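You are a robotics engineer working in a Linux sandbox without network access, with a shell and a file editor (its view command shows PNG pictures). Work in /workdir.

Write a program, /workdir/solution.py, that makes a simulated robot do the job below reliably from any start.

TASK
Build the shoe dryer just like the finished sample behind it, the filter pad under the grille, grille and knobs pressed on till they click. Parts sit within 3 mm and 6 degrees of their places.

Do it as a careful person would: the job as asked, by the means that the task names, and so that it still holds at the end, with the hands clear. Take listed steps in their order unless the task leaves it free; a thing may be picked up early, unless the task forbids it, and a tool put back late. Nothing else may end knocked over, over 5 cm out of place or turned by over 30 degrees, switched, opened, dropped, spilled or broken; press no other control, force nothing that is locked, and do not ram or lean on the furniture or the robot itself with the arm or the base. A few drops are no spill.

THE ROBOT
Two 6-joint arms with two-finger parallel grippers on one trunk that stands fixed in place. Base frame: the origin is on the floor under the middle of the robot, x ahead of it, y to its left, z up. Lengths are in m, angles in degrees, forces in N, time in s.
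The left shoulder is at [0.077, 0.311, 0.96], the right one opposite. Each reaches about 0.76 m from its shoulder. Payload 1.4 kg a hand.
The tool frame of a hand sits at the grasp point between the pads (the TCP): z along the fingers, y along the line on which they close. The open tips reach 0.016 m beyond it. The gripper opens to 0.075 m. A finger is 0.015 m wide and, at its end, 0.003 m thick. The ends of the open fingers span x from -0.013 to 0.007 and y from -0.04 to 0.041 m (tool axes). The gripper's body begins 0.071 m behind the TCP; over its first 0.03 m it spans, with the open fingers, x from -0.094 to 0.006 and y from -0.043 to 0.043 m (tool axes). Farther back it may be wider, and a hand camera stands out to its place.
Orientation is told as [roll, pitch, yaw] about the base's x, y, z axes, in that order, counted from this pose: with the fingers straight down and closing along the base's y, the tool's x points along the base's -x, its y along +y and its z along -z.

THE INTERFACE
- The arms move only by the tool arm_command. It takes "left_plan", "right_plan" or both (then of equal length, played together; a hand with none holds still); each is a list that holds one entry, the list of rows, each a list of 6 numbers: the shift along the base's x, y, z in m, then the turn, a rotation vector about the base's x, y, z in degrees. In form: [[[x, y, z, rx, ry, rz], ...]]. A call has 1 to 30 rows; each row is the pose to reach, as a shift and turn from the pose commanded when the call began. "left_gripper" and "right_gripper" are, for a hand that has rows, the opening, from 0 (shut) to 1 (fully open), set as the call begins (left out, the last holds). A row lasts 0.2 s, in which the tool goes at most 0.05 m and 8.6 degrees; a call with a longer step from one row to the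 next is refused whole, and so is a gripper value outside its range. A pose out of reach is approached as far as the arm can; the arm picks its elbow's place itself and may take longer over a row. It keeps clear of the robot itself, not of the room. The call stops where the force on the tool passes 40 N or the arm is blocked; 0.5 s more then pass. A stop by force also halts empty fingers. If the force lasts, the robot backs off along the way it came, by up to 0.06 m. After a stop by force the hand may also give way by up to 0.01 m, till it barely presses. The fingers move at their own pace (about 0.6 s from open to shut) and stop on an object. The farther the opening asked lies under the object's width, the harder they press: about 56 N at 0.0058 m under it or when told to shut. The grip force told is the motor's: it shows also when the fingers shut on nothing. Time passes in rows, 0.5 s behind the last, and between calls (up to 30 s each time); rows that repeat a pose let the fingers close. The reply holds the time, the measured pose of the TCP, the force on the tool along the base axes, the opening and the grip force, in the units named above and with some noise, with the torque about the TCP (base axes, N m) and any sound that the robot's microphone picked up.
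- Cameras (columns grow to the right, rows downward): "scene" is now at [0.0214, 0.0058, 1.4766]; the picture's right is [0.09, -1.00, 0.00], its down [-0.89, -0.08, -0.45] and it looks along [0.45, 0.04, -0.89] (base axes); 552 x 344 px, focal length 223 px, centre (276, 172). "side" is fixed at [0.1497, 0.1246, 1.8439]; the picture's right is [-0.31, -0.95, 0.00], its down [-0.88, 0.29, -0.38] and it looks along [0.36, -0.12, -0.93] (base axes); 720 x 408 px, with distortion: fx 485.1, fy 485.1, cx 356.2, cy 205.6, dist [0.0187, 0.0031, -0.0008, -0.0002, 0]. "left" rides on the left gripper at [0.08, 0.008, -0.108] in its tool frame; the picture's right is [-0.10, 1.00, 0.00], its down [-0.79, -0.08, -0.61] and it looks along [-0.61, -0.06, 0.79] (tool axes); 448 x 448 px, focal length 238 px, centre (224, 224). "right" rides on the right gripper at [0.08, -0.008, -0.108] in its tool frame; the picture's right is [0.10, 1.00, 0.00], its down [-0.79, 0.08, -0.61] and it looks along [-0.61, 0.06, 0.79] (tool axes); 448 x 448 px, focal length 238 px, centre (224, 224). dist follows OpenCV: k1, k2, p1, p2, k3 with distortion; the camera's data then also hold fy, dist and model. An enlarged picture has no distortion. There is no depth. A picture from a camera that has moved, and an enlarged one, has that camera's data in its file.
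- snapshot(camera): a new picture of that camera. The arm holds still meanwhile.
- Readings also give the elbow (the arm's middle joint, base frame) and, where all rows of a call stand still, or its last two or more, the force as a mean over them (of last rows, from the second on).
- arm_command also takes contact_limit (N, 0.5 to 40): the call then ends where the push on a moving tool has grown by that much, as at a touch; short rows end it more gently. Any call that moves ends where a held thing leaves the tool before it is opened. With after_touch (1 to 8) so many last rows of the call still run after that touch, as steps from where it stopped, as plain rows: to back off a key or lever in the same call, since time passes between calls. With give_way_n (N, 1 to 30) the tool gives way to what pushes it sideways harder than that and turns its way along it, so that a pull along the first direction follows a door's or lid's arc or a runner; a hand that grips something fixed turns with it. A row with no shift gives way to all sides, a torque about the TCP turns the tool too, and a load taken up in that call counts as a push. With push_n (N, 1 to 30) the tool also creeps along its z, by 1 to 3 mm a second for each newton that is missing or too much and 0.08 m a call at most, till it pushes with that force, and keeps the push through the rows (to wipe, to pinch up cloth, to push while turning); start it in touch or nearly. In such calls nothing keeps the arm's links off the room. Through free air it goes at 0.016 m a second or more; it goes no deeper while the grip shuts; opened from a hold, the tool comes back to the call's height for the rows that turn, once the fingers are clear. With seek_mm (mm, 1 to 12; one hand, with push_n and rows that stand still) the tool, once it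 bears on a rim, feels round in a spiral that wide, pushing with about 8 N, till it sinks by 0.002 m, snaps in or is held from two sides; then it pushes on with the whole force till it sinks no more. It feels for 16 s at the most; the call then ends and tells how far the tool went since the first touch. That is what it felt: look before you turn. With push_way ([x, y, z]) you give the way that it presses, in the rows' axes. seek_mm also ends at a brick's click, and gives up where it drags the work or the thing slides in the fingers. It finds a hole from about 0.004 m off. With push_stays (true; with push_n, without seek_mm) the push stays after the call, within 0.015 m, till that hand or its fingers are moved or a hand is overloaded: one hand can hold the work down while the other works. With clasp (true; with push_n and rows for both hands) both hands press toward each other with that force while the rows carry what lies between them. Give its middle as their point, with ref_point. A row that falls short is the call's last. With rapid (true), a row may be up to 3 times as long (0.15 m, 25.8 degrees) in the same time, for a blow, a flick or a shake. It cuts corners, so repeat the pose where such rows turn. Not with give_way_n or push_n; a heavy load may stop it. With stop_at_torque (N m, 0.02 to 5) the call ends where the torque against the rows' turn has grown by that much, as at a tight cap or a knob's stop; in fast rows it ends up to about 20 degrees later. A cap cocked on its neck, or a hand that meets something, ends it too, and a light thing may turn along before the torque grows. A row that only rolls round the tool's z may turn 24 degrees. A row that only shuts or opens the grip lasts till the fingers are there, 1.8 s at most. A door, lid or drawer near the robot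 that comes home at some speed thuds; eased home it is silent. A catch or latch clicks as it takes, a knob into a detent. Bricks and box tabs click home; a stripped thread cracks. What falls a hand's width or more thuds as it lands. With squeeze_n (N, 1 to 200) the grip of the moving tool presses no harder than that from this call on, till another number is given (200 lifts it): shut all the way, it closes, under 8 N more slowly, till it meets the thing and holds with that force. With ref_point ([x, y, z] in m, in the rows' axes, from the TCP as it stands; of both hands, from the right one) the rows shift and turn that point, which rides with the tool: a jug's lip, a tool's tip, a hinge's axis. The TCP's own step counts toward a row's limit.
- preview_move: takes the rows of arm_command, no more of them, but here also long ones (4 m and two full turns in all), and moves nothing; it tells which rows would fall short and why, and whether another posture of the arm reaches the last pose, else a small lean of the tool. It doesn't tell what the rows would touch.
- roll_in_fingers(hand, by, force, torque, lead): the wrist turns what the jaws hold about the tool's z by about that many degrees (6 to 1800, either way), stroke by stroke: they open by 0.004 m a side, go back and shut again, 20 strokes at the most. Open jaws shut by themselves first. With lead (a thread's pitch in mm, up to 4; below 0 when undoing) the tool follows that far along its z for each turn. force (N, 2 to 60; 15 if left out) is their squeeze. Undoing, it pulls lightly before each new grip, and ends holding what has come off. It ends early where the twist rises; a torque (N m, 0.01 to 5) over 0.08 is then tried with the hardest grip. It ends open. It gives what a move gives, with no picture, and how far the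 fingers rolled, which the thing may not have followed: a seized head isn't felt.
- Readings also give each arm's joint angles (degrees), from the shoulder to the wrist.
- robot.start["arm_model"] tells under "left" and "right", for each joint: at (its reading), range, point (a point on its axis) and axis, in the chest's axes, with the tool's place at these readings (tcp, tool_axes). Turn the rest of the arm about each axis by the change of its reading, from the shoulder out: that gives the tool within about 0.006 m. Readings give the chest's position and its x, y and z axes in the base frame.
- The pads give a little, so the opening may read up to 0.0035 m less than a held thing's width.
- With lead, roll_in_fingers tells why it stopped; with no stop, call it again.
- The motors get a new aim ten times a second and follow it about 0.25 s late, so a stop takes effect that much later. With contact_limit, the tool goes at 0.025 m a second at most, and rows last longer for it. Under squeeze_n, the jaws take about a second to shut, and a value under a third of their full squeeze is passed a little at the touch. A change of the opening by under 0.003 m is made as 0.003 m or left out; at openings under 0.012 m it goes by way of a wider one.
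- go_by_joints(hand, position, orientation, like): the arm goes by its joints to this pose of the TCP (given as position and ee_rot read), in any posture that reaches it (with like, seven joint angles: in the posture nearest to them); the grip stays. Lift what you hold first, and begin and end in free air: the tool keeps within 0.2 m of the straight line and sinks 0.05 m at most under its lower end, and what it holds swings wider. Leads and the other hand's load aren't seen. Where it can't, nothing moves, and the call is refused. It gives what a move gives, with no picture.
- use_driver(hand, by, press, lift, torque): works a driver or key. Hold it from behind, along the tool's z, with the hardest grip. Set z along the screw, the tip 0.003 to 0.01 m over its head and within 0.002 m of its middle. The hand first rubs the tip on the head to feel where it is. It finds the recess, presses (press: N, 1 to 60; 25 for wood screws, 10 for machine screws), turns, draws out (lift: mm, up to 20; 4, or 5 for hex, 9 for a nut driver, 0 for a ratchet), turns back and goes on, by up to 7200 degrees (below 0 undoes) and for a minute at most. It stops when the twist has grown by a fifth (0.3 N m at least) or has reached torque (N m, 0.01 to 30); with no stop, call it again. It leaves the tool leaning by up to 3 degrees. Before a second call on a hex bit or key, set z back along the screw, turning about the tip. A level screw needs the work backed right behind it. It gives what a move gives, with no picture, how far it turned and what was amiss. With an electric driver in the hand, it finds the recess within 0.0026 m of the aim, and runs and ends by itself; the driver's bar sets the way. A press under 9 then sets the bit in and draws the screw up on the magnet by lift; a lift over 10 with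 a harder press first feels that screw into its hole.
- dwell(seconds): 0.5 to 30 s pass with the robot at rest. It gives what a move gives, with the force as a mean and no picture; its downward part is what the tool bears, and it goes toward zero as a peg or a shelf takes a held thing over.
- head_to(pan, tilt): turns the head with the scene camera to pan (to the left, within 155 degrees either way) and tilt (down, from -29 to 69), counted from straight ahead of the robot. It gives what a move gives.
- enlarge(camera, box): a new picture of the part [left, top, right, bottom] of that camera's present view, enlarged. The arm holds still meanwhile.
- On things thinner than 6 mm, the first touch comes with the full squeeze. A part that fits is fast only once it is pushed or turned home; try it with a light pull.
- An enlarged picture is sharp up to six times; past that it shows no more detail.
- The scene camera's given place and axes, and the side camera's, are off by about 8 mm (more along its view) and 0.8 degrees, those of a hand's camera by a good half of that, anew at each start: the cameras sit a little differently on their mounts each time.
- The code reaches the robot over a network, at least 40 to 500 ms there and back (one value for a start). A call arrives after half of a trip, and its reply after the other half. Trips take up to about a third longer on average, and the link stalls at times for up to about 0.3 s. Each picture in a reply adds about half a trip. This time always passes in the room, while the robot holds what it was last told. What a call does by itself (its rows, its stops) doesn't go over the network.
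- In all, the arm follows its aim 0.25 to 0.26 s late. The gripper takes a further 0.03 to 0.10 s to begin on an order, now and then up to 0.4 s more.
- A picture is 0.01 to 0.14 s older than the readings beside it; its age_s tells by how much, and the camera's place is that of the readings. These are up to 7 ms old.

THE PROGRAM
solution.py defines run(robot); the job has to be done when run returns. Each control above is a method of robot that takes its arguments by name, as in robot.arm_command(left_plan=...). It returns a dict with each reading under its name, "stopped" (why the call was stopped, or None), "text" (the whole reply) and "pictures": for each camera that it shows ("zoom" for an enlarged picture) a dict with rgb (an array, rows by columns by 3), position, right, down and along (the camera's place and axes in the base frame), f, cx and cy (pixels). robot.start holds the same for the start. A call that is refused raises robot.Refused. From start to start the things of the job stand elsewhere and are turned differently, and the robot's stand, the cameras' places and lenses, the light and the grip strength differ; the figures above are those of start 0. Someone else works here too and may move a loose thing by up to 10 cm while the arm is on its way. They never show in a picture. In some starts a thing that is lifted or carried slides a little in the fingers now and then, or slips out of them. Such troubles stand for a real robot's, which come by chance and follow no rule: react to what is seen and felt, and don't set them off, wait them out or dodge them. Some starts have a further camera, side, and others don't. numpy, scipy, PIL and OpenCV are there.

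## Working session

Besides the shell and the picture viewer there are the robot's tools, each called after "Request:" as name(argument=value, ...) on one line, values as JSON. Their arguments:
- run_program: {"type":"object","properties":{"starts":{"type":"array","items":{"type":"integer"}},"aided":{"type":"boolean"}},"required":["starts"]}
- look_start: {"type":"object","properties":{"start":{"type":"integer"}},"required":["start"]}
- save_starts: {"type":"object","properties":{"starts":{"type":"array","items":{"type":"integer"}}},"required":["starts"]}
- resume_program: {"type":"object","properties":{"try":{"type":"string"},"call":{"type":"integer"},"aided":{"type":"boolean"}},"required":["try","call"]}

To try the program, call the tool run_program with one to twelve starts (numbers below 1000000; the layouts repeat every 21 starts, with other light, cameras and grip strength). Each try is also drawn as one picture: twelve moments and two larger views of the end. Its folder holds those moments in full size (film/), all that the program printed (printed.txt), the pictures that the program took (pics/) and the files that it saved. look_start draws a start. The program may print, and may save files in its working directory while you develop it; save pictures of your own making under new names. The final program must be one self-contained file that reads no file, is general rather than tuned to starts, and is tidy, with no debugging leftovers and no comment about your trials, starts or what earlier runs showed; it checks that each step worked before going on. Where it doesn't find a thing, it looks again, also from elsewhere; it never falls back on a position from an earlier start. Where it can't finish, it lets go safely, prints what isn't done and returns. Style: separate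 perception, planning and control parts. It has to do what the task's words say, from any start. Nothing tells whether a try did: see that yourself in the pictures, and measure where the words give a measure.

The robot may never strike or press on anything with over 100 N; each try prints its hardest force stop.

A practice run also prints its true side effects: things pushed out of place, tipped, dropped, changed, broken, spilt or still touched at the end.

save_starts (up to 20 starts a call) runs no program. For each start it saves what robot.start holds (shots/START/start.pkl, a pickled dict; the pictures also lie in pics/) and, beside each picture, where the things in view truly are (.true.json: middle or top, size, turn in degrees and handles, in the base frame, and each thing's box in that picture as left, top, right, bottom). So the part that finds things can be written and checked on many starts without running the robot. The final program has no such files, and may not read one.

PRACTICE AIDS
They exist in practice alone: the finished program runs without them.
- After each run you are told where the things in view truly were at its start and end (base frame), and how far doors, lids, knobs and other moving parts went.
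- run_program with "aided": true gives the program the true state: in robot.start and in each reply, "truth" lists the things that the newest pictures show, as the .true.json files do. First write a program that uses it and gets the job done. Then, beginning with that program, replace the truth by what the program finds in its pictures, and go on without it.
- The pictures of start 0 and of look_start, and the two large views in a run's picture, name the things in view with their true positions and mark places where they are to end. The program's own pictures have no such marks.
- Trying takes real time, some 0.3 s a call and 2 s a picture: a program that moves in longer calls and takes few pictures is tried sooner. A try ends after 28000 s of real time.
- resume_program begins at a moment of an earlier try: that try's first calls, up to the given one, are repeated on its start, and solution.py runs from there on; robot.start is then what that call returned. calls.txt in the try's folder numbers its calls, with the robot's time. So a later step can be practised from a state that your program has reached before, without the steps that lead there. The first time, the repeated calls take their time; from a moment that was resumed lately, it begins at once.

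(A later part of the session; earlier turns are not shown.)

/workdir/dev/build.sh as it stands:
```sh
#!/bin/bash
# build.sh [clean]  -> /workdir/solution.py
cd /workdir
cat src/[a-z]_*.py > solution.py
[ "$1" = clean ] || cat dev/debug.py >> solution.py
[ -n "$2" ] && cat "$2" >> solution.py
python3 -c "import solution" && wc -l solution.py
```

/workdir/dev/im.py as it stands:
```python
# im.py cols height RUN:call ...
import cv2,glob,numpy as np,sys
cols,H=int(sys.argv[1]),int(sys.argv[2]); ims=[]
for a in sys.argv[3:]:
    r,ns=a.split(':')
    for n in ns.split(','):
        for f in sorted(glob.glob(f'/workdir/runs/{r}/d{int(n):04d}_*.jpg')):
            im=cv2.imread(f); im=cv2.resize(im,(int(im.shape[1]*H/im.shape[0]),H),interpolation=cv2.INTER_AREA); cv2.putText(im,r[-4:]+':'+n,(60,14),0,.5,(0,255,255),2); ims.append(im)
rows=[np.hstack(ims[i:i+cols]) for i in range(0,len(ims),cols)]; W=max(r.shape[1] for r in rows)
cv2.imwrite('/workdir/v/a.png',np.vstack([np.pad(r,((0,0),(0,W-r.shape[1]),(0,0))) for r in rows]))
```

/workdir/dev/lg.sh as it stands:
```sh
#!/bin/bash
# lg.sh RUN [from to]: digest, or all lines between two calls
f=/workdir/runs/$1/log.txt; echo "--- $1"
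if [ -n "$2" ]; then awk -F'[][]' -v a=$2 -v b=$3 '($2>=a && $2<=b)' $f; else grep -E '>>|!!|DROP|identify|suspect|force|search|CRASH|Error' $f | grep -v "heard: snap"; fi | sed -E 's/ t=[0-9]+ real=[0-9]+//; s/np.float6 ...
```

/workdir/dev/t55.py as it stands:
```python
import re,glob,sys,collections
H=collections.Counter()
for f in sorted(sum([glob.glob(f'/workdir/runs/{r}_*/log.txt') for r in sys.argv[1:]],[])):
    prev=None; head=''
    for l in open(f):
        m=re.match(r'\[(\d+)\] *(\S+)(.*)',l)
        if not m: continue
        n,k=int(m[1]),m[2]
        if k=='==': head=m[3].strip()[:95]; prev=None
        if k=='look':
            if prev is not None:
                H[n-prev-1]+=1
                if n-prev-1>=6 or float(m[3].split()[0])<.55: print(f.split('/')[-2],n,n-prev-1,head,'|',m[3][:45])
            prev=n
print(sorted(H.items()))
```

Request:
run_program(starts=[73,74,75,76,77,78,79,80,81,82,85,98], aided=true)

```text
start 73: the program ran to its end; ended at 1018 s after 658 calls; force stops 0; side effects: none; picture: runs/040_start73/film.png
truly, at the start (base frame, m): long duct middle [0.662, 0.019, 0.807], turned 154.0 degrees; long duct middle [0.593, -0.37, 0.807], turned -163.0 degrees; short duct middle [0.589, 0.384, 0.787], turned 41.0 degrees; short duct middle [0.458, -0.362, 0.787], turned -3.0 degrees; shoe nozzle middle [0.656, -0.163, 0.763], turned -21.0 degrees; shoe nozzle middle [0.556, 0.147, 0.763], turned 41.0 degrees; mitten nozzle middle [0.371, 0.307, 0.769], turned -141.0 degrees; mitten nozzle middle [0.636, -0.257, 0.769], turned -102.0 degrees; filter pad middle [0.358, -0.159, 0.749], turned 173.0 degrees; cedar block middle [0.466, -0.24, 0.762], turned -27.0 degrees; filter grille middle [0.465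, 0.14, 0.746], turned -66.0 degrees; heat knob middle [0.349, 0.217, 0.749], turned -137.0 degrees; timer knob middle [0.384, -0.365, 0.749], turned 73.0 degrees; dryer base middle [0.52, -0.07, 0.771], turned -90.0 degrees
truly, at the end (base frame, m): long duct middle [0.55, -0.039, 0.837], turned 90.0 degrees; long duct middle [0.55, 0.023, 0.837], turned -90.0 degrees; short duct middle [0.55, -0.163, 0.817], turned -90.0 degrees; short duct middle [0.55, -0.101, 0.817], turned 90.0 degrees; shoe nozzle middle [0.54, 0.023, 0.913], turned -90.0 degrees; shoe nozzle middle [0.54, -0.039, 0.913], turned -90.0 degrees; mitten nozzle middle [0.551, -0.163, 0.879], turned -90.0 degrees; mitten nozzle middle [0.551, -0.1, 0.879], turned -90.0 degrees; filter pad middle [0.488, 0.0, 0.779], turned -90.0 degrees; cedar block middle [0.488, -0.07, 0.792], turned -90.0 degrees; filter grille middle [0.488, 0.0, 0.796], turned -90.0 degrees; heat knob middle [0.488, -0.118, 0.8], turned 88.0 degrees; timer knob middle [0.488, -0.168, 0.8], turned -77.0 degrees
[658] end t=1018 real=748 cpu=77 390MB
[658] The shoe dryer is built.

start 74: the program ran to its end; ended at 1448 s after 665 calls; force stops 0; side effects: none; picture: runs/040_start74/film.png
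truly, at the start (base frame, m): long duct middle [0.399, 0.288, 0.807], turned 51.0 degrees; long duct middle [0.594, -0.309, 0.807], turned 119.0 degrees; short duct middle [0.663, 0.107, 0.787], turned 97.0 degrees; short duct middle [0.432, -0.426, 0.787], turned 115.0 degrees; shoe nozzle middle [0.47, -0.249, 0.763], turned 164.0 degrees; shoe nozzle middle [0.631, 0.387, 0.763], turned -30.0 degrees; mitten nozzle middle [0.468, 0.33, 0.769], turned -19.0 degrees; mitten nozzle middle [0.697, -0.299, 0.769], turned -15.0 degrees; filter pad middle [0.429, -0.128, 0.749], turned -83.0 degrees; cedar block middle [0.717, -0.08, 0.762], turned 86.0 degrees; filter grille middle [0.4, 0.086, 0.746], turned -94.0 degrees; heat knob middle [0.491, 0.147, 0.749], turned -52.0 degrees; timer knob middle [0.414, -0.303, 0.749], turned -92.0 degrees; dryer base middle [0.57, -0.02, 0.771], turned -90.0 degrees
truly, at the end (base frame, m): long duct middle [0.6, 0.073, 0.837], turned 90.0 degrees; long duct middle [0.6, 0.011, 0.837], turned 89.0 degrees; short duct middle [0.6, -0.113, 0.817], turned 90.0 degrees; short duct middle [0.6, -0.051, 0.817], turned 90.0 degrees; shoe nozzle middle [0.59, 0.011, 0.913], turned -91.0 degrees; shoe nozzle middle [0.59, 0.073, 0.913], turned -90.0 degrees; mitten nozzle middle [0.601, -0.05, 0.879], turned -90.0 degrees; mitten nozzle middle [0.601, -0.112, 0.879], turned -90.0 degrees; filter pad middle [0.538, 0.05, 0.779], turned -89.0 degrees; cedar block middle [0.538, -0.02, 0.792], turned 90.0 degrees; filter grille middle [0.538, 0.05, 0.796], turned 91.0 degrees; heat knob middle [0.538, -0.068, 0.8], turned -96.0 degrees; timer knob middle [0.538, -0.118, 0.8], turned 57.0 degrees
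[665] end t=1445 real=937 cpu=81 465MB
[665] The shoe dryer is built.

start 75: the program ran to its end; ended at 1116 s after 668 calls; force stops 0; side effects: none; picture: runs/040_start75/film.png
truly, at the start (base frame, m): long duct middle [0.468, 0.264, 0.807], turned 179.0 degrees; long duct middle [0.692, -0.334, 0.807], turned -168.0 degrees; short duct middle [0.589, 0.246, 0.787], turned -45.0 degrees; short duct middle [0.553, -0.336, 0.787], turned -11.0 degrees; shoe nozzle middle [0.419, -0.167, 0.763], turned -55.0 degrees; shoe nozzle middle [0.499, -0.021, 0.763], turned -49.0 degrees; mitten nozzle middle [0.736, 0.128, 0.769], turned -46.0 degrees; mitten nozzle middle [0.514, -0.542, 0.769], turned 108.0 degrees; filter pad middle [0.501, -0.119, 0.749], turned -67.0 degrees; cedar block middle [0.492, -0.31, 0.762], turned 98.0 degrees; filter grille middle [0.604, 0.092, 0.746], turned 97.0 degrees; heat knob middle [0.456, 0.157, 0.749], turned -67.0 degrees; timer knob middle [0.448, -0.422, 0.749], turned -70.0 degrees; dryer base middle [0.62, -0.12, 0.771], turned -90.0 degrees
truly, at the end (base frame, m): long duct middle [0.65, -0.027, 0.837], turned 90.0 degrees; long duct middle [0.65, -0.089, 0.837], turned -89.0 degrees; short duct middle [0.65, -0.213, 0.817], turned -90.0 degrees; short duct middle [0.65, -0.151, 0.817], turned 90.0 degrees; shoe nozzle middle [0.639, -0.027, 0.913], turned -90.0 degrees; shoe nozzle middle [0.64, -0.089, 0.913], turned -89.0 degrees; mitten nozzle middle [0.651, -0.213, 0.879], turned -90.0 degrees; mitten nozzle middle [0.65, -0.151, 0.879], turned 90.0 degrees; filter pad middle [0.588, -0.05, 0.779], turned -90.0 degrees; cedar block middle [0.588, -0.12, 0.792], turned 90.0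 degrees; filter grille middle [0.588, -0.05, 0.796], turned 90.0 degrees; heat knob middle [0.588, -0.168, 0.8], turned -160.0 degrees; timer knob middle [0.588, -0.218, 0.8], turned -41.0 degrees
[668] end t=1115 real=782 cpu=74 519MB
[668] The shoe dryer is built.

start 76: the program ran to its end; ended at 1077 s after 666 calls; force stops 0; side effects: none; picture: runs/040_start76/film.png
truly, at the start (base frame, m): long duct middle [0.529, 0.009, 0.807], turned 86.0 degrees; long duct middle [0.668, -0.505, 0.807], turned -130.0 degrees; short duct middle [0.395, -0.241, 0.787], turned 11.0 degrees; short duct middle [0.547, -0.36, 0.787], turned 87.0 degrees; shoe nozzle middle [0.396, -0.43, 0.763], turned -155.0 degrees; shoe nozzle middle [0.666, 0.034, 0.763], turned -41.0 degrees; mitten nozzle middle [0.502, 0.115, 0.769], turned 59.0 degrees; mitten nozzle middle [0.454, -0.183, 0.769], turned -21.0 degrees; filter pad middle [0.449, -0.326, 0.749], turned 37.0 degrees; cedar block middle [0.714, -0.325, 0.762], turned -85.0 degrees; filter grille middle [0.411, -0.1, 0.746], turned 122.0 degrees; heat knob middle [0.395, 0.037, 0.749], turned -158.0 degrees; timer knob middle [0.508, -0.418, 0.749], turned -86.0 degrees; dryer base middle [0.57, -0.17, 0.771], turned -90.0 degrees
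truly, at the end (base frame, m): long duct middle [0.6, -0.077, 0.837], turned 90.0 degrees; long duct middle [0.6, -0.139, 0.837], turned -90.0 degrees; short duct middle [0.6, -0.201, 0.817], turned 90.0 degrees; short duct middle [0.6, -0.263, 0.817], turned 90.0 degrees; shoe nozzle middle [0.59, -0.077, 0.913], turned -89.0 degrees; shoe nozzle middle [0.59, -0.139, 0.913], turned -89.0 degrees; mitten nozzle middle [0.601, -0.263, 0.879], turned 90.0 degrees; mitten nozzle middle [0.601, -0.201, 0.879], turned -90.0 degrees; filter pad middle [0.538, -0.1, 0.779], turned -90.0 degrees; cedar block middle [0.538, -0.17, 0.792], turned -90.0 degrees; filter grille middle [0.538, -0.1, 0.796], turned -90.0 degrees; heat knob middle [0.538, -0.218, 0.8], turned 9.0 degrees; timer knob middle [0.538, -0.268, 0.8], turned 110.0 degrees
[666] end t=1076 real=776 cpu=74 392MB
[666] The shoe dryer is built.

start 77: the program ran to its end; ended at 1578 s after 874 calls; force stops 0; side effects: none; picture: runs/040_start77/film.png
truly, at the start (base frame, m): long duct middle [0.534, 0.258, 0.807], turned 27.0 degrees; long duct middle [0.492, -0.115, 0.807], turned -114.0 degrees; short duct middle [0.756, 0.151, 0.787], turned -85.0 degrees; short duct middle [0.47, -0.047, 0.787], turned 48.0 degrees; shoe nozzle middle [0.783, -0.239, 0.763], turned -56.0 degrees; shoe nozzle middle [0.563, 0.149, 0.763], turned -175.0 degrees; mitten nozzle middle [0.578, 0.38, 0.769], turned 163.0 degrees; mitten nozzle middle [0.693, -0.255, 0.769], turned -91.0 degrees; filter pad middle [0.47, -0.193, 0.749], turned 143.0 degrees; cedar block middle [0.544, -0.346, 0.762], turned 106.0 degrees; filter grille middle [0.461, 0.044, 0.746], turned -21.0 degrees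; heat knob middle [0.519, 0.329, 0.749], turned 29.0 degrees; timer knob middle [0.533, -0.419, 0.749], turned -145.0 degrees; dryer base middle [0.62, -0.02, 0.771], turned -90.0 degrees
truly, at the end (base frame, m): long duct middle [0.65, 0.073, 0.837], turned 90.0 degrees; long duct middle [0.65, 0.011, 0.837], turned -90.0 degrees; short duct middle [0.65, -0.113, 0.817], turned -90.0 degrees; short duct middle [0.65, -0.051, 0.817], turned 90.0 degrees; shoe nozzle middle [0.64, 0.011, 0.913], turned -90.0 degrees; shoe nozzle middle [0.64, 0.073, 0.913], turned -91.0 degrees; mitten nozzle middle [0.65, -0.051, 0.879], turned 89.0 degrees; mitten nozzle middle [0.651, -0.112, 0.879], turned -89.0 degrees; filter pad middle [0.589, 0.051, 0.779], turned 90.0 degrees; cedar block middle [0.589, -0.02, 0.792], turned 90.0 degrees; filter grille middle [0.588, 0.05, 0.796], turned 90.0 degrees; heat knob middle [0.588, -0.068, 0.8], turned 23.0 degrees; timer knob middle [0.588, -0.118, 0.8], turned -10.0 degrees
[874] end t=1575 real=1107 cpu=92 433MB
[874] The shoe dryer is built.

start 78: the program ran to its end; ended at 1008 s after 657 calls; force stops 0; side effects: none; picture: runs/040_start78/film.png
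truly, at the start (base frame, m): long duct middle [0.631, 0.383, 0.807], turned -52.0 degrees; long duct middle [0.561, -0.24, 0.807], turned -28.0 degrees; short duct middle [0.672, 0.113, 0.787], turned 39.0 degrees; short duct middle [0.675, -0.197, 0.787], turned -27.0 degrees; shoe nozzle middle [0.476, -0.346, 0.763], turned -78.0 degrees; shoe nozzle middle [0.492, 0.373, 0.763], turned 20.0 degrees; mitten nozzle middle [0.522, 0.152, 0.769], turned -141.0 degrees; mitten nozzle middle [0.569, -0.392, 0.769], turned 144.0 degrees; filter pad middle [0.392, -0.036, 0.749], turned -123.0 degrees; cedar block middle [0.456, -0.227, 0.762], turned -14.0 degrees; filter grille middle [0.367, 0.069, 0.746], turned -170.0 degrees; heat knob middle [0.478, 0.24, 0.749], turned 95.0 degrees; timer knob middle [0.375, -0.335, 0.749], turned 60.0 degrees
truly, at the end (base frame, m): long duct middle [0.55, 0.073, 0.837], turned -90.0 degrees; long duct middle [0.55, 0.011, 0.837], turned -90.0 degrees; short duct middle [0.55, -0.051, 0.817], turned 90.0 degrees; short duct middle [0.55, -0.113, 0.817], turned -90.0 degrees; shoe nozzle middle [0.54, 0.073, 0.913], turned -90.0 degrees; shoe nozzle middle [0.54, 0.011, 0.913], turned -90.0 degrees; mitten nozzle middle [0.551, -0.113, 0.879], turned 91.0 degrees; mitten nozzle middle [0.551, -0.05, 0.879], turned 90.0 degrees; filter pad middle [0.488, 0.05, 0.779], turned -90.0 degrees; cedar block middle [0.488, -0.02, 0.792], turned -90.0 degrees; filter grille middle [0.488, 0.05, 0.796], turned 90.0 degrees; heat knob middle [0.488, -0.068, 0.8], turned 36.0 degrees; timer knob middle [0.488, -0.118, 0.8], turned -14.0 degrees
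[657] end t=1007 real=740 cpu=64 506MB
[657] The shoe dryer is built.

start 79: the program ran to its end; ended at 1029 s after 598 calls; force stops 0; side effects: none; picture: runs/040_start79/film.png
truly, at the start (base frame, m): long duct middle [0.549, 0.128, 0.807], turned 30.0 degrees; long duct middle [0.639, -0.51, 0.807], turned -121.0 degrees; short duct middle [0.453, 0.276, 0.787], turned -87.0 degrees; short duct middle [0.351, -0.107, 0.787], turned 172.0 degrees; shoe nozzle middle [0.316, -0.26, 0.763], turned -123.0 degrees; shoe nozzle middle [0.595, 0.278, 0.763], turned -150.0 degrees; mitten nozzle middle [0.481, 0.187, 0.769], turned 155.0 degrees; mitten nozzle middle [0.541, -0.44, 0.769], turned 151.0 degrees; filter pad middle [0.451, -0.349, 0.749], turned 43.0 degrees; cedar block middle [0.374, -0.168, 0.762], turned -61.0 degrees; filter grille middle [0.379, 0.025, 0.746], turned 166.0 degrees; heat knob middle [0.393, 0.108, 0.749], turned 42.0 degrees; timer knob middle [0.408, -0.467, 0.749], turned 104.0 degrees; dryer base middle [0.52, -0.12, 0.771], turned -90.0 degrees; folded football shirt middle [0.475, 0.757, 0.791], turned -90.0 degrees; folded football shirt middle [0.47, 0.758, 0.771], turned -89.0 degrees
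truly, at the end (base frame, m): long duct middle [0.55, -0.027, 0.837], turned 90.0 degrees; long duct middle [0.55, -0.089, 0.837], turned -90.0 degrees; short duct middle [0.55, -0.213, 0.817], turned -90.0 degrees; short duct middle [0.55, -0.151, 0.817], turned 90.0 degrees; shoe nozzle middle [0.54, -0.088, 0.913], turned -90.0 degrees; shoe nozzle middle [0.54, -0.027, 0.913], turned -90.0 degrees; mitten nozzle middle [0.55, -0.212, 0.879], turned 90.0 degrees; mitten nozzle middle [0.551, -0.151, 0.879], turned 90.0 degrees; filter pad middle [0.488, -0.05, 0.779], turned 90.0 degrees; cedar block middle [0.488, -0.12, 0.792], turned 90.0 degrees; filter grille middle [0.488, -0.05, 0.796], turned -90.0 degrees; heat knob middle [0.488, -0.168, 0.8], turned -122.0 degrees; timer knob middle [0.488, -0.218, 0.8], turned 14.0 degrees
[598] end t=1028 real=734 cpu=69 406MB
[598] The shoe dryer is built.

start 80: the program ran to its end; ended at 579 s after 327 calls; force stops 0; side effects: none; picture: runs/040_start80/film.png
truly, at the start (base frame, m): long duct middle [0.612, 0.058, 0.807], turned -87.0 degrees; long duct middle [0.615, -0.287, 0.807], turned -121.0 degrees; short duct middle [0.53, 0.336, 0.787], turned 65.0 degrees; short duct middle [0.469, -0.186, 0.787], turned -25.0 degrees; shoe nozzle middle [0.542, -0.217, 0.763], turned 120.0 degrees; shoe nozzle middle [0.457, 0.324, 0.763], turned 143.0 degrees; mitten nozzle middle [0.634, 0.265, 0.769], turned -123.0 degrees; mitten nozzle middle [0.518, -0.29, 0.769], turned -162.0 degrees; filter pad middle [0.412, -0.068, 0.749], turned -62.0 degrees; cedar block middle [0.548, -0.083, 0.762], turned 93.0 degrees; filter grille middle [0.394, 0.168, 0.746], turned 62.0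 degrees; heat knob middle [0.37, 0.307, 0.749], turned -97.0 degrees; timer knob middle [0.36, -0.146, 0.749], turned -156.0 degrees; dryer base middle [0.52, 0.08, 0.771], turned -90.0 degrees
truly, at the end (base frame, m): long duct middle [0.612, 0.058, 0.807], turned -87.0 degrees; long duct middle [0.615, -0.287, 0.807], turned -121.0 degrees; short duct middle [0.55, 0.049, 0.817], turned 90.0 degrees; short duct middle [0.55, -0.013, 0.817], turned -90.0 degrees; shoe nozzle middle [0.542, -0.217, 0.763], turned 120.0 degrees; shoe nozzle middle [0.457, 0.324, 0.763], turned 143.0 degrees; mitten nozzle middle [0.634, 0.265, 0.769], turned -123.0 degrees; mitten nozzle middle [0.518, -0.29, 0.769], turned -162.0 degrees; filter pad middle [0.488, 0.15, 0.779], turned 90.0 degrees; cedar block middle [0.488, 0.08, 0.792], turned 90.0 degrees; filter grille middle [0.488, 0.15, 0.796], turned 90.0 degrees; heat knob middle [0.488, 0.032, 0.8], turned -142.0 degrees; timer knob middle [0.488, -0.018, 0.8], turned -139.0 degrees
[327] CRASH "== {m.part.kind.name} {self.working[m.arm].hand} {'seat' if m.seat else 'table'}{' skewed' * m.skewed} cost {m.cost:.1f} w {m.width * 1000:.0f} tilt {tl(m.part.T @ m.grasp)}>{tl(m.place @ m.grasp)} from {m.part.T[:3, 3] * 1000} to {m.place[:3, 3] * 1000} t={self.link.reply['t']:.0f} real={_time.time() - _S['t0']:.0f}")
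                                                                                          ~~~~~~~~~~^~~~~~~~~~
TypeError: can't multiply sequence by non-int of type 'numpy.bool'

[327] end t=576 real=402 cpu=38 351MB
[327] Not done: mitten nozzle, mitten nozzle, long duct, long duct, shoe nozzle, shoe nozzle.

start 81: the program ran to its end; ended at 1081 s after 704 calls; force stops 0; side effects: none; picture: runs/040_start81/film.png
truly, at the start (base frame, m): long duct middle [0.632, 0.155, 0.807], turned 64.0 degrees; long duct middle [0.601, -0.333, 0.807], turned 10.0 degrees; short duct middle [0.484, 0.102, 0.787], turned 101.0 degrees; short duct middle [0.676, -0.176, 0.787], turned 137.0 degrees; shoe nozzle middle [0.33, -0.204, 0.763], turned -125.0 degrees; shoe nozzle middle [0.558, 0.173, 0.763], turned 95.0 degrees; mitten nozzle middle [0.676, 0.217, 0.769], turned 15.0 degrees; mitten nozzle middle [0.398, -0.143, 0.769], turned 80.0 degrees; filter pad middle [0.354, -0.295, 0.749], turned -132.0 degrees; cedar block middle [0.505, -0.563, 0.762], turned 139.0 degrees; filter grille middle [0.354, 0.019, 0.746], turned 139.0 degrees; heat knob middle [0.434, 0.086, 0.749], turned 178.0 degrees; timer knob middle [0.431, -0.389, 0.749], turned 68.0 degrees; dryer base middle [0.52, -0.12, 0.771], turned -90.0 degrees; folded football shirt middle [0.475, 0.757, 0.791], turned -90.0 degrees; folded football shirt middle [0.47, 0.758, 0.771], turned -89.0 degrees
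truly, at the end (base frame, m): long duct middle [0.55, -0.027, 0.837], turned -90.0 degrees; long duct middle [0.55, -0.089, 0.837], turned 90.0 degrees; short duct middle [0.55, -0.151, 0.817], turned 90.0 degrees; short duct middle [0.55, -0.213, 0.817], turned 90.0 degrees; shoe nozzle middle [0.54, -0.026, 0.913], turned -90.0 degrees; shoe nozzle middle [0.54, -0.089, 0.913], turned -90.0 degrees; mitten nozzle middle [0.551, -0.213, 0.879], turned -90.0 degrees; mitten nozzle middle [0.551, -0.151, 0.879], turned 90.0 degrees; filter pad middle [0.487, -0.05, 0.779], turned -90.0 degrees; cedar block middle [0.488, -0.12, 0.792], turned -90.0 degrees; filter grille middle [0.488, -0.05, 0.796], turned -90.0 degrees; heat knob middle [0.488, -0.168, 0.8], turned 89.0 degrees; timer knob middle [0.488, -0.218, 0.8], turned -19.0 degrees
[704] end t=1080 real=803 cpu=92 601MB
[704] The shoe dryer is built.

start 82: the program ran to its end; ended at 1082 s after 715 calls; force stops 0; side effects: none; picture: runs/040_start82/film.png
truly, at the start (base frame, m): long duct middle [0.602, 0.316, 0.807], turned -62.0 degrees; long duct middle [0.394, -0.269, 0.807], turned 79.0 degrees; short duct middle [0.383, 0.442, 0.787], turned 164.0 degrees; short duct middle [0.556, -0.325, 0.787], turned -70.0 degrees; shoe nozzle middle [0.349, -0.193, 0.763], turned 156.0 degrees; shoe nozzle middle [0.337, 0.201, 0.763], turned -60.0 degrees; mitten nozzle middle [0.514, 0.395, 0.769], turned -14.0 degrees; mitten nozzle middle [0.507, -0.2, 0.769], turned 19.0 degrees; filter pad middle [0.441, -0.18, 0.749], turned 107.0 degrees; cedar block middle [0.634, -0.249, 0.762], turned -173.0 degrees; filter grille middle [0.351, 0.108, 0.746], turned -92.0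 degrees; heat knob middle [0.399, 0.263, 0.749], turned 116.0 degrees; timer knob middle [0.506, -0.416, 0.749], turned -53.0 degrees; dryer base middle [0.52, 0.03, 0.771], turned -90.0 degrees
truly, at the end (base frame, m): long duct middle [0.55, 0.123, 0.837], turned -90.0 degrees; long duct middle [0.55, 0.061, 0.837], turned 90.0 degrees; short duct middle [0.55, -0.001, 0.817], turned 90.0 degrees; short duct middle [0.55, -0.063, 0.817], turned -90.0 degrees; shoe nozzle middle [0.54, 0.061, 0.913], turned -90.0 degrees; shoe nozzle middle [0.54, 0.123, 0.913], turned -91.0 degrees; mitten nozzle middle [0.55, -0.001, 0.879], turned -91.0 degrees; mitten nozzle middle [0.55, -0.062, 0.879], turned 90.0 degrees; filter pad middle [0.488, 0.1, 0.779], turned 90.0 degrees; cedar block middle [0.488, 0.03, 0.792], turned -91.0 degrees; filter grille middle [0.488, 0.1, 0.796], turned -90.0 degrees; heat knob middle [0.488, -0.018, 0.8], turned -170.0 degrees; timer knob middle [0.488, -0.068, 0.8], turned -22.0 degrees
[715] end t=1082 real=785 cpu=62 335MB
[715] The shoe dryer is built.

start 85: the program ran to its end; ended at 1225 s after 684 calls; force stops 0; side effects: none; picture: runs/040_start85/film.png
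truly, at the start (base frame, m): long duct middle [0.731, -0.032, 0.807], turned 176.0 degrees; long duct middle [0.5, -0.426, 0.807], turned 123.0 degrees; short duct middle [0.516, 0.075, 0.787], turned 144.0 degrees; short duct middle [0.575, -0.4, 0.787], turned -18.0 degrees; shoe nozzle middle [0.4, -0.144, 0.763], turned 53.0 degrees; shoe nozzle middle [0.628, 0.01, 0.763], turned 89.0 degrees; mitten nozzle middle [0.532, 0.223, 0.769], turned 91.0 degrees; mitten nozzle middle [0.512, -0.517, 0.769], turned 162.0 degrees; filter pad middle [0.499, -0.353, 0.749], turned -103.0 degrees; cedar block middle [0.441, -0.204, 0.762], turned -100.0 degrees; filter grille middle [0.424, -0.032, 0.746], turned -158.0 degrees; heat knob middle [0.47, 0.166, 0.749], turned -86.0 degrees; timer knob middle [0.428, -0.33, 0.749], turned 34.0 degrees; folded football shirt middle [0.525, 0.707, 0.791], turned -90.0 degrees; folded football shirt middle [0.52, 0.708, 0.771], turned -89.0 degrees; folded football shirt middle [0.519, 0.703, 0.75], turned -91.0 degrees
truly, at the end (base frame, m): long duct middle [0.6, -0.139, 0.837], turned -90.0 degrees; long duct middle [0.6, -0.077, 0.837], turned 90.0 degrees; short duct middle [0.6, -0.201, 0.817], turned 90.0 degrees; short duct middle [0.6, -0.263, 0.817], turned -90.0 degrees; shoe nozzle middle [0.59, -0.077, 0.913], turned -90.0 degrees; shoe nozzle middle [0.59, -0.139, 0.913], turned -90.0 degrees; mitten nozzle middle [0.601, -0.264, 0.879], turned 91.0 degrees; mitten nozzle middle [0.601, -0.201, 0.879], turned -90.0 degrees; filter pad middle [0.538, -0.1, 0.779], turned 90.0 degrees; cedar block middle [0.538, -0.17, 0.792], turned -90.0 degrees; filter grille middle [0.538, -0.1, 0.796], turned 90.0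 degrees; heat knob middle [0.538, -0.218, 0.8], turned 140.0 degrees; timer knob middle [0.538, -0.268, 0.8], turned 36.0 degrees
[684] end t=1223 real=856 cpu=80 452MB
[684] The shoe dryer is built.

start 98: the program ran to its end; ended at 1271 s after 721 calls; force stops 0; side effects: none; picture: runs/040_start98/film.png
truly, at the start (base frame, m): long duct middle [0.534, 0.258, 0.807], turned 27.0 degrees; long duct middle [0.492, -0.115, 0.807], turned -114.0 degrees; short duct middle [0.756, 0.151, 0.787], turned -85.0 degrees; short duct middle [0.47, -0.047, 0.787], turned 48.0 degrees; shoe nozzle middle [0.783, -0.239, 0.763], turned -56.0 degrees; shoe nozzle middle [0.563, 0.149, 0.763], turned -175.0 degrees; mitten nozzle middle [0.578, 0.38, 0.769], turned 163.0 degrees; mitten nozzle middle [0.693, -0.255, 0.769], turned -91.0 degrees; filter pad middle [0.47, -0.193, 0.749], turned 143.0 degrees; cedar block middle [0.544, -0.346, 0.762], turned 106.0 degrees; filter grille middle [0.461, 0.044, 0.746], turned -21.0 degrees; heat knob middle [0.519, 0.329, 0.749], turned 29.0 degrees; timer knob middle [0.533, -0.419, 0.749], turned -145.0 degrees; dryer base middle [0.62, -0.02, 0.771], turned -90.0 degrees
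truly, at the end (base frame, m): long duct middle [0.65, 0.073, 0.837], turned 89.0 degrees; long duct middle [0.65, 0.011, 0.837], turned -90.0 degrees; short duct middle [0.65, -0.113, 0.817], turned -90.0 degrees; short duct middle [0.65, -0.051, 0.817], turned 90.0 degrees; shoe nozzle middle [0.64, 0.011, 0.913], turned -90.0 degrees; shoe nozzle middle [0.64, 0.073, 0.913], turned -91.0 degrees; mitten nozzle middle [0.65, -0.112, 0.879], turned 90.0 degrees; mitten nozzle middle [0.65, -0.05, 0.879], turned -90.0 degrees; filter pad middle [0.588, 0.05, 0.779], turned 90.0 degrees; cedar block middle [0.589, -0.02, 0.792], turned 90.0 degrees; filter grille middle [0.588, 0.05, 0.796], turned 90.0 degrees; heat knob middle [0.588, -0.068, 0.8], turned 28.0 degrees; timer knob middle [0.588, -0.118, 0.8], turned -26.0 degrees
[721] end t=1268 real=867 cpu=75 422MB
[721] The shoe dryer is built.
```

```bash
cd /workdir && sed -i "s/' skewed' \* m.skewed/' skewed' * bool(m.skewed)/" dev/debug.py && grep -E 'Setback|stopped|identify|CRASH' runs/040_*/log.txt | cut -c10-190; python3 dev/t55.py 040 | cut -c1-200; grep -h 'lower.*False' runs/040_*/log.txt | wc -l;  grep -h 'lower.*True' runs/040_*/log.txt | wc -l
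```

```text
start74/log.txt:[49] identify mitten nozzle 0.80 at [686.8 -314.6 778.7] tilt 0 e[1.6 3.1 -0.1] t0 13s
start74/log.txt:[248] >> Setback: the cedar block has shifted too far in the fingers.
start75/log.txt:[127] !! ['heard: snap'] stopped in row 5 (left hand): the arm was blocked; the commanded pose is now the measured one
start75/log.txt:[127] >> Setback: the left arm was stopped (stopped in row 5 (left hand): the arm was blocked; the commanded pose is now the measured one).
start76/log.txt:[50] identify shoe nozzle 0.85 at [395.9 -411.8 766.4] tilt 1 e[-1. 1.8 2.5] t0 4s
start77/log.txt:[724] >> Setback: the shoe nozzle has shifted too far in the fingers.
start78/log.txt:[90] >> Setback: the filter pad doesn't sit right.
start79/log.txt:[51] identify mitten nozzle 0.85 at [552.3 -442.2 768.] tilt 0 e[1.2 0.2 0.3] t0 3s
start79/log.txt:[85] >> Setback: the filter pad doesn't sit right.
start80/log.txt:[327] >> CRASH "== {m.part.kind.name} {self.working[m.arm].hand} {'seat' if m.seat else 'table'}{' skewed' * m.skewed} cost {m.cost:.1f} w {m.width * 1000:.0f} tilt 
start82/log.txt:[123] >> Setback: the filter pad has shifted too far in the fingers.
start85/log.txt:[47] identify mitten nozzle 0.93 at [522.9 -511.2 781.8] tilt 1 e[-0.1 -1.3 0.3] t0 4s
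040_start74 237 12 cedar block right table skewed cost 4.3 w 32 tilt 58>58 from [706.3 -98.9 749.9] to [400.5 142. |  0.74 moved [0.5 -0.3 0.3 0.1 -0.1 0.1] e[1.1
040_start75 51 2 filter pad right seat cost 2.0 w 60 tilt 35>35 from [501.4 -107.7 740.6] to [587.7 -37.9 770.7] |  0.38 moved [1.3 1.9 -0.8 -0.1 0.1 0.1] e[1.7
040_start75 100 6 filter grille left seat cost 5.0 w 72 tilt 45>45 from [603.1 104.7 740.6] to [587.7 -37.9 790.7 |  0.98 moved [0.7 0.6 -0.7 0.2 -0.1 -0.1] e[3.
040_start77 236 2 timer knob right seat cost 1.6 w 28 tilt 25>25 from [515. -425.2 722.1] to [571.5 -123.8 773.1] |  0.54 moved [-1. -2. 0.2 0. 0.1 -0.1] e[-4. -
[(1, 4), (2, 147), (3, 39), (4, 8), (6, 1), (12, 1)]
10
150
```

```bash
cd /workdir && W=190 dev/lg.sh 040_start78 50 100; W=190 dev/lg.sh 040_start79 52 95;  W=190 dev/lg.sh 040_start82 50 135; W=190 dev/lg.sh 040_start74 230 275
```

```text
--- 040_start78
[50] == filter pad left seat cost 1.6 w 60 tilt 15>15 from [381.6 -26.4 731.8] to [477.3 61.6 761.8]
[53] look 0.81 moved [0.2 0.9 1.6 -0.2 -0.4 0.6] e[-0.1 -0. 1.7] t0 tool err 
[56] look 0.75 moved [0.3 -0.5 -0.8 -0.1 -0.2 0.1] e[0.1 -0.5 0.9] t0 tool err [1.2 -0.5 -2.1 0.1 -0.3 0.1]
[59] hold 0.87 [-2. -0.5 -3.2 -0.1 -2.3 -0.3] w 0.0597
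[63] seat 0.90 [-0.9 -2.5 38.8 -0.2 -0.6 -0.8] dhold [0.2 0.5 -0.2 -0.4] e[0.2 -0.4 -0.1] t3
[69] seat 0.85 [-0.1 1.1 22.2 0. 0.7 0.] dhold [0. 0.2 0.2 0.5] e[0.3 0.1 0.2] t3
[74] seat 0.83 [0.5 0.9 23.5 -0.3 0.1 -0.] dhold [0.1 -0. -0.1 0.1] e[0.9 -0. -0.4] t3
[81] seat 0.85 [-0.3 0.1 25.8 -0.3 -0.3 -0.] dhold [0.1 -0. -0.3 -0.3] e[0.9 0.1 -0.1] t3
[82] lower 25.8 15:11.1/3,1N True [0.6 -0.1]
[85] seat 0.92 [-0.4 -0.4 15.4 -0.2 0.2 0.] dhold [0.4 -0. -0.4 0.6] e[-0. -0.4 0.5] t3
[90] left 0.72/0.83 [1. -0.2 -0.4 1.9 -6. 1.5] dhold False e[0.4 -0.5 -0.4] t0
[90] >> Setback: the filter pad doesn't sit right.
[100] == filter grille left seat cost 1.8 w 44 tilt 15>15 from [356.1 79.4 731.8] to [477.3 61.6 781.8]
--- 040_start79
[52] == filter pad right seat cost 1.5 w 60 tilt 10>10 from [462.6 -351.6 738.7] to [502.5 -51.8 768.7]
[55] look 0.89 moved [-1.4 0.2 0.8 -0.4 -0.3 -0.7] e[-0.9 -1. 0.8] t0 tool err 
[59] look 0.84 moved [0.3 -1.5 -0.1 -0.6 -0.7 -0.1] e[-0.7 -2.3 0.7] t0 tool err [0.9 -2. 0.3 -0.4 -0.8 0.]
[62] hold 0.87 [-0.2 0.1 0.7 0.2 -0.8 0.] w 0.0598
[66] seat 0.90 [-0.5 -1.6 39. -0.1 -1.1 -0.9] dhold [0.5 0.2 -1.3 -0.8] e[0.6 0.4 0.] t2
[71] seat 0.89 [-1.1 0.3 24. -0.1 0.3 0.1] dhold [0.1 -0.2 -0.1 0.4] e[0.3 0.3 0.] t3
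[76] seat 0.89 [0. 0.7 25.7 -0.1 0.1 0.2] dhold [-0.1 -0. 0.2 -0.1] e[0.3 -0.3 -0.2] t3
[77] lower 25.7 16:11.8/4,2N True [-0.1 -0.2]
[80] seat 0.88 [-0.6 0.3 14.8 -0.1 0.4 0.3] dhold [0.4 0.1 -0.6 0.3] e[-0.3 0.3 0.9] t3
[85] left 0.65/0.76 [1.8 -1. 0.6 -7.3 -15.8 -4.5] dhold False e[-0.3 0.2 0.2] t0
[85] >> Setback: the filter pad doesn't sit right.
[93] == filter grille right seat cost 1.7 w 44 tilt 10>10 from [394.3 24.3 738.7] to [502.5 -51.8 788.7]
--- 040_start82
[50] look 0.92 moved [-0.5 -3.1 2.1 -0.6 0.1 -0.1] e[-0.1 -3. 2.1] t0 tool err 
[54] look 0.83 moved [0.3 0.7 0.6 0.5 0.4 -0.3] e[0.2 -2.4 2.7] t0 tool err [1.3 1.1 1.5 0.5 0.3 -0.3]
[57] hold 0.76 [-1.5 -0. -2.1 0.2 -0.7 0.3] w 0.0318
[61] seat 0.88 [0.2 -1. 32. 1.5 0.2 -0.1] dhold [-0.4 -0.1 -0.2 1.] e[0.5 -0.2 1.1] t1
[67] seat 0.88 [0.3 1.1 24.8 -0. -0.1 0.2] dhold [-0. 0. 0. 0.1] e[0.6 0.1 0.8] t1
[68] lower 24.8 13:4.7/3,1N False [-0.3 -0.4]
[72] seat 0.85 [-3.6 2.4 31.5 0.1 0.9 -0.1] dhold [0.3 0.1 -0.5 0.1] e[-0.2 0.4 1.6] t1
[76] seat 0.90 [-0.3 1. 24.9 -0.2 -0.1 0.1] dhold [-0.2 0. 0.3 -0.] e[0. 0. 1.] t1
[81] seat 0.79 [-0.2 0.6 22.9 -0.2 -0.1 -0.1] dhold [-0.4 -0.2 0.6 -0.1] e[0.1 -0.4 0.9] t1
[88] seat 0.89 [0.6 2.2 23.5 -0.1 -0. -0.] dhold [0.3 0.2 -0.5 0.1] e[-0.1 0.2 0.5] t1
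[89] lower 23.5 11:2.8/4,1N False [0.6 -1.1]
[93] seat 0.77 [-4.1 3.7 30.1 0.3 1.1 -0.2] dhold [0.5 -0. -0.4 0.3] e[0.4 0.7 1.2] t1
[100] seat 0.89 [-0.2 -0.2 25.1 0.6 -0.2 0.3] dhold [-0.6 -0. 0.2 0.7] e[0. 0.7 1.1] t0
[101] lower 25.1 14:4.9/5,1N False [-0.1 -0.1]
[105] seat 0.84 [-2.8 0.9 30.2 0.5 0.8 0.1] dhold [0.2 0. -0.3 -0.3] e[0.6 0.8 1.2] t1
[111] seat 0.90 [-0.4 -0. 24.5 0.2 -0.1 0.] dhold [-0.2 0.1 0.2 -0.] e[-0.1 -0.1 0.5] t1
[118] seat 0.88 [0.1 3.1 23.6 -0.1 -0. -0.] dhold [0.1 -0. -0.1 0.1] e[0.4 0.1 0.6] t1
[119] lower 23.6 11:2.9/4,1N False [0.7 -0.2]
[123] seat 0.80 [-2.7 4.5 29.9 1.8 1.2 -0.2] dhold [0.1 -0.1 -0.3 1.7] e[-0.2 1.2 0.9] t1
[123] >> Setback: the filter pad has shifted too far in the fingers.
[125] hold 0.79 [1.3 0.4 -1.9 0.2 0.2 0.3] w 0.0318
[127] hold 0.73/0.74 [-1. -0.4 1.2 -0.2 0.1 -0.4] w 0.0318
--- 040_start74
[237] look 0.74 moved [0.5 -0.3 0.3 0.1 -0.1 0.1] e[1.1 2.3 2.2] t0 tool err [6. 0.5 1.4 0.1 -0.1 -0.]
[241] look 0.81 moved [-0.5 0.6 -0.1 0.1 -0. -0.3] e[0.6 2.8 2.] t0 tool err [5.5 1.7 -1.6 0.2 -0.3 -0.4]
[245] look 0.81 moved [0.3 0.1 0.2 0.1 -0. 0.6] e[0.8 2.8 2.2] t0 tool err [4.4 0.3 -0.8 -0. 0.1 0.3]
[248] hold 0.47/0.57 [-4.6 3.3 -1.9 2.1 0.8 0.4] w 0.0312
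[248] >> Setback: the cedar block has shifted too far in the fingers.
[250] hold 0.67/0.69 [0.7 -0.1 0.4 -0.5 -0.3 0.] w 0.0312
[254] hold 0.60/0.61 [0.2 0.2 -0.5 0.6 -0.3 0.4] w 0.0312
[263] == cedar block right seat cost 1.2 w 16 tilt 25>25 from [560.1 -235.8 749.9] to [527.9 -37.9 779.9]
[266] look 0.91 moved [1.6 -2.6 -0. 0.2 0.3 2.] e[2.2 -4.4 0.5] t0 tool err 
[269] look 0.86 moved [-0.1 0.9 0.6 0.4 0.4 0.1] e[2.3 -3.6 1.1] t0 tool err [-0.3 0.3 1.6 0.5 0.4 0.1]
[272] hold 0.76 [0.8 -0.3 -1.2 0.2 -0.5 -0.1] w 0.015
```

```bash
cd /workdir && W=190 dev/lg.sh 040_start82 45 49;  W=190 dev/lg.sh 040_start82 127 185; sed -n 50,92p src/b_models.py; python3 dev/im.py 2 380 040_start82:67,100
```

```text
--- 040_start82
[45] tips right (array([-0.2, -2.7, 6.1]), array([-0. , -0.1, 3.1]))
[45] calib right 7 res [0.8 0.4 0.4 0.2 0.1 0.1] [-0.2 0.3 -0.1 5.1 -0.7 -2.1 0.4 -0.4 -0.2 27.5 -0.8 -10.9 -0.2 -0.2 -0.1 2.3 -2.2 2.3 -0.1 0.2 0.] [105. 98.7 96.7]
[46] == filter pad left seat cost 1.9 w 32 tilt 35>35 from [454.6 -183.4 731.1] to [502.3 96.5 761.1]
--- 040_start82
[127] hold 0.73/0.74 [-1. -0.4 1.2 -0.2 0.1 -0.4] w 0.0318
[137] == filter pad left seat cost 1.4 w 60 tilt 5>5 from [483.5 202.7 731.2] to [502.3 96.5 761.1]
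[140] look 0.82 moved [-2.4 0.7 0.5 0.2 0. -0.5] e[-2.3 0.9 0.5] t0 tool err 
[143] look 0.77 moved [0.1 1. -0.3 0.4 0. 0.2] e[-2.2 1.8 0.3] t0 tool err [-0.8 1.2 0. 0.5 -0. 0.4]
[146] hold 0.88 [-0.2 0.2 -2. 0. -2.5 -0.1] w 0.0597
[150] seat 0.94 [2.7 1.6 39.1 0. -0.6 0.8] dhold [0.1 -0.2 -0.5 -0.1] e[-0.1 -0.4 0.2] t2
[155] seat 0.93 [-0.2 -0.7 23.5 0.4 0.7 0.] dhold [0.1 0.1 -0.2 0.3] e[0.2 0.3 0.5] t4
[156] lower 23.5 11:6.6/3,1N True [-0.1 0.3]
[159] seat 0.91 [0.3 -0.1 16.9 0.1 -0.5 0.2] dhold [-0.3 0.1 0.3 -0.9] e[0.5 -0.1 0.9] t3
[164] left 0.83 [0.5 -0.8 -1.1 -0.4 1.7 -0.1] dhold False e[1.1 -0.7 -1.1] t0
[169] == filter grille left seat cost 1.6 w 44 tilt 0>0 from [365.8 104.6 731.1] to [502.3 96.5 781.1]
[173] look 0.86 moved [-1.8 0.6 1.1 0.3 0.2 -0.1] e[-1. 0.2 1.] t0 tool err 
[176] look 0.65 moved [-0.2 0. 0.1 0.4 0.3 -0.1] e[-1.2 0.2 1.1] t0 tool err [0.4 0.1 0.6 0.2 0.2 -0.1]
[179] hold 0.68/0.68 [-1. 0. 0. 0.1 -0.2 0.] w 0.043
[183] seat 0.77 [1.8 -2.7 34.1 -1. -0. -0.2] dhold [-0.2 -0. 0.4 -0.8] e[0.1 0.4 -0.] t1
        inside = np.any([(points @ planes[:, :3].T + planes[:, 3]).max(1) < -depth for planes in self.planes], axis=0)
        in_pit = (abs(points[:, None, :2] - self.pits[:, 2:]) < self.pits[:, :2] / 2 + depth).all(2).any(1)
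        return inside & ~(in_pit & (points[:, 2] > -SOCKET_DEPTH * MM - depth))

    @cached_property
    def corners(self):
        return np.array(list(itertools.product(*zip(self.low, self.high))))

    @cached_property
    def skin(self):
        """Points about 1 cm apart on the boxes round its solids."""
        points = []
        for solid in self.solids:
            low, high = solid.min(0), solid.max(0)
            grid = np.array(list(itertools.product(*(np.linspace(a, b, 2 + int((b - a) / 0.016)) for a, b in zip(low, high)))))
            points.append(grid[((grid == low) | (grid == high)).sum(1) >= 2])
        return np.vstack(points)


UP = (0, 0, 1)
FULL_OPENING = 0.075
PINCH = 0.009        # how far beyond the TCP the fingers hold a part
SPIGOT = 14          # height of a duct's narrow top, which a nozzle's collar slips over
BASE_HEIGHT = 50
SOCKET_DEPTH = 20

# The base's frame lies in the middle of its top: x to the right and y to the back, seen from the front.
DUCT_SOCKETS = [(x, 30.2) for x in (-93, -31, 31, 93)]
WELL, SLOT = (-70, -31.7), (0, -31.7)
PINS = [(48, -31.7), (98, -31.7)]
OPENINGS = [(38.6, 30.6, *p) for p in DUCT_SOCKETS] + [(67.1, 39.1, *WELL), (22.8, 34.9, *SLOT)]
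HOUSING = cuboid(249.8, 123.7, -46, 0)
BASE = Shape(sharp=[HOUSING], smooth=[cylinder(2.85, 0, 12, *p, sides=12) for p in PINS],
             dark=[(rect(w, d, 0.5, x, y), UP) for w, d, x, y in OPENINGS], pits=np.array(OPENINGS) - [4, 4, 0, 0])
SAMPLE = Shape(sharp=[HOUSING], dark=[(rect(72, 44, 6, *WELL), UP)]
               + [(rect(3.2, 27, -61.9, 51.3 + 7 * i, -23.5)[:, [0, 2, 1]], (0, -1, 0)) for i in range(9)])


def duct_shape(height):
    body = np.vstack([rect(29.2, 21.2, 0), cuboid(31.85, 23.9, 2.8, height - SPIGOT)])
    return Shape(sharp=[body, cuboid(26, 18, height - SPIGOT, height)], dark=[(rect(23, 15, height), UP)])
```

View /workdir/v/a.png

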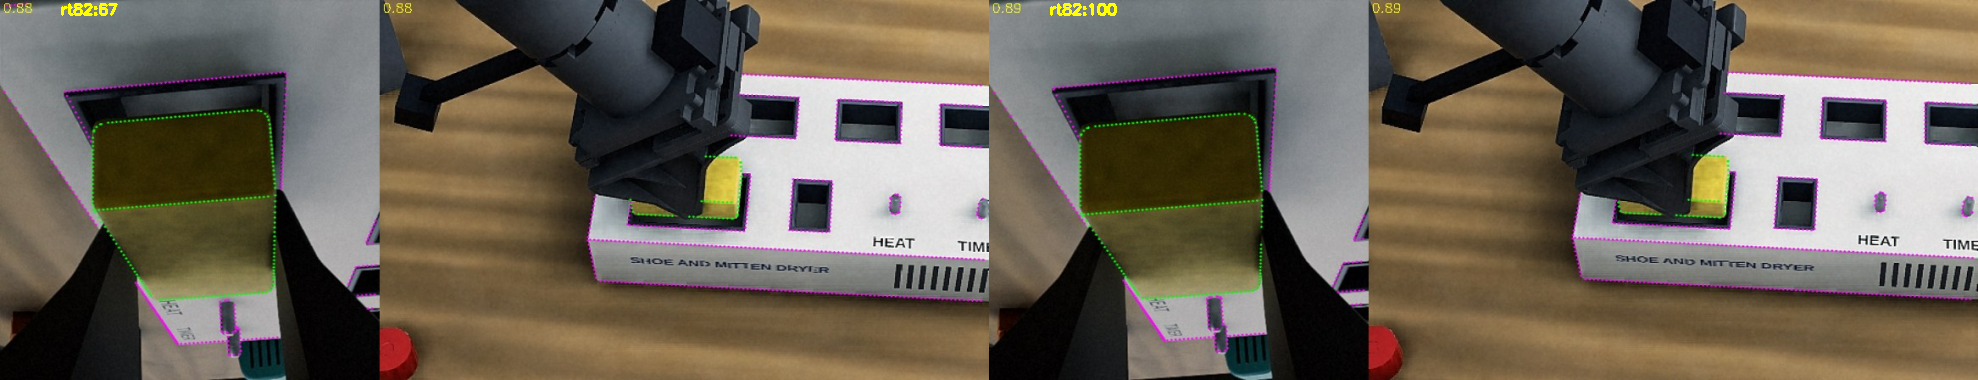

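```bash
cd /workdir && dev/build.sh
```

```text
2708 solution.py
```

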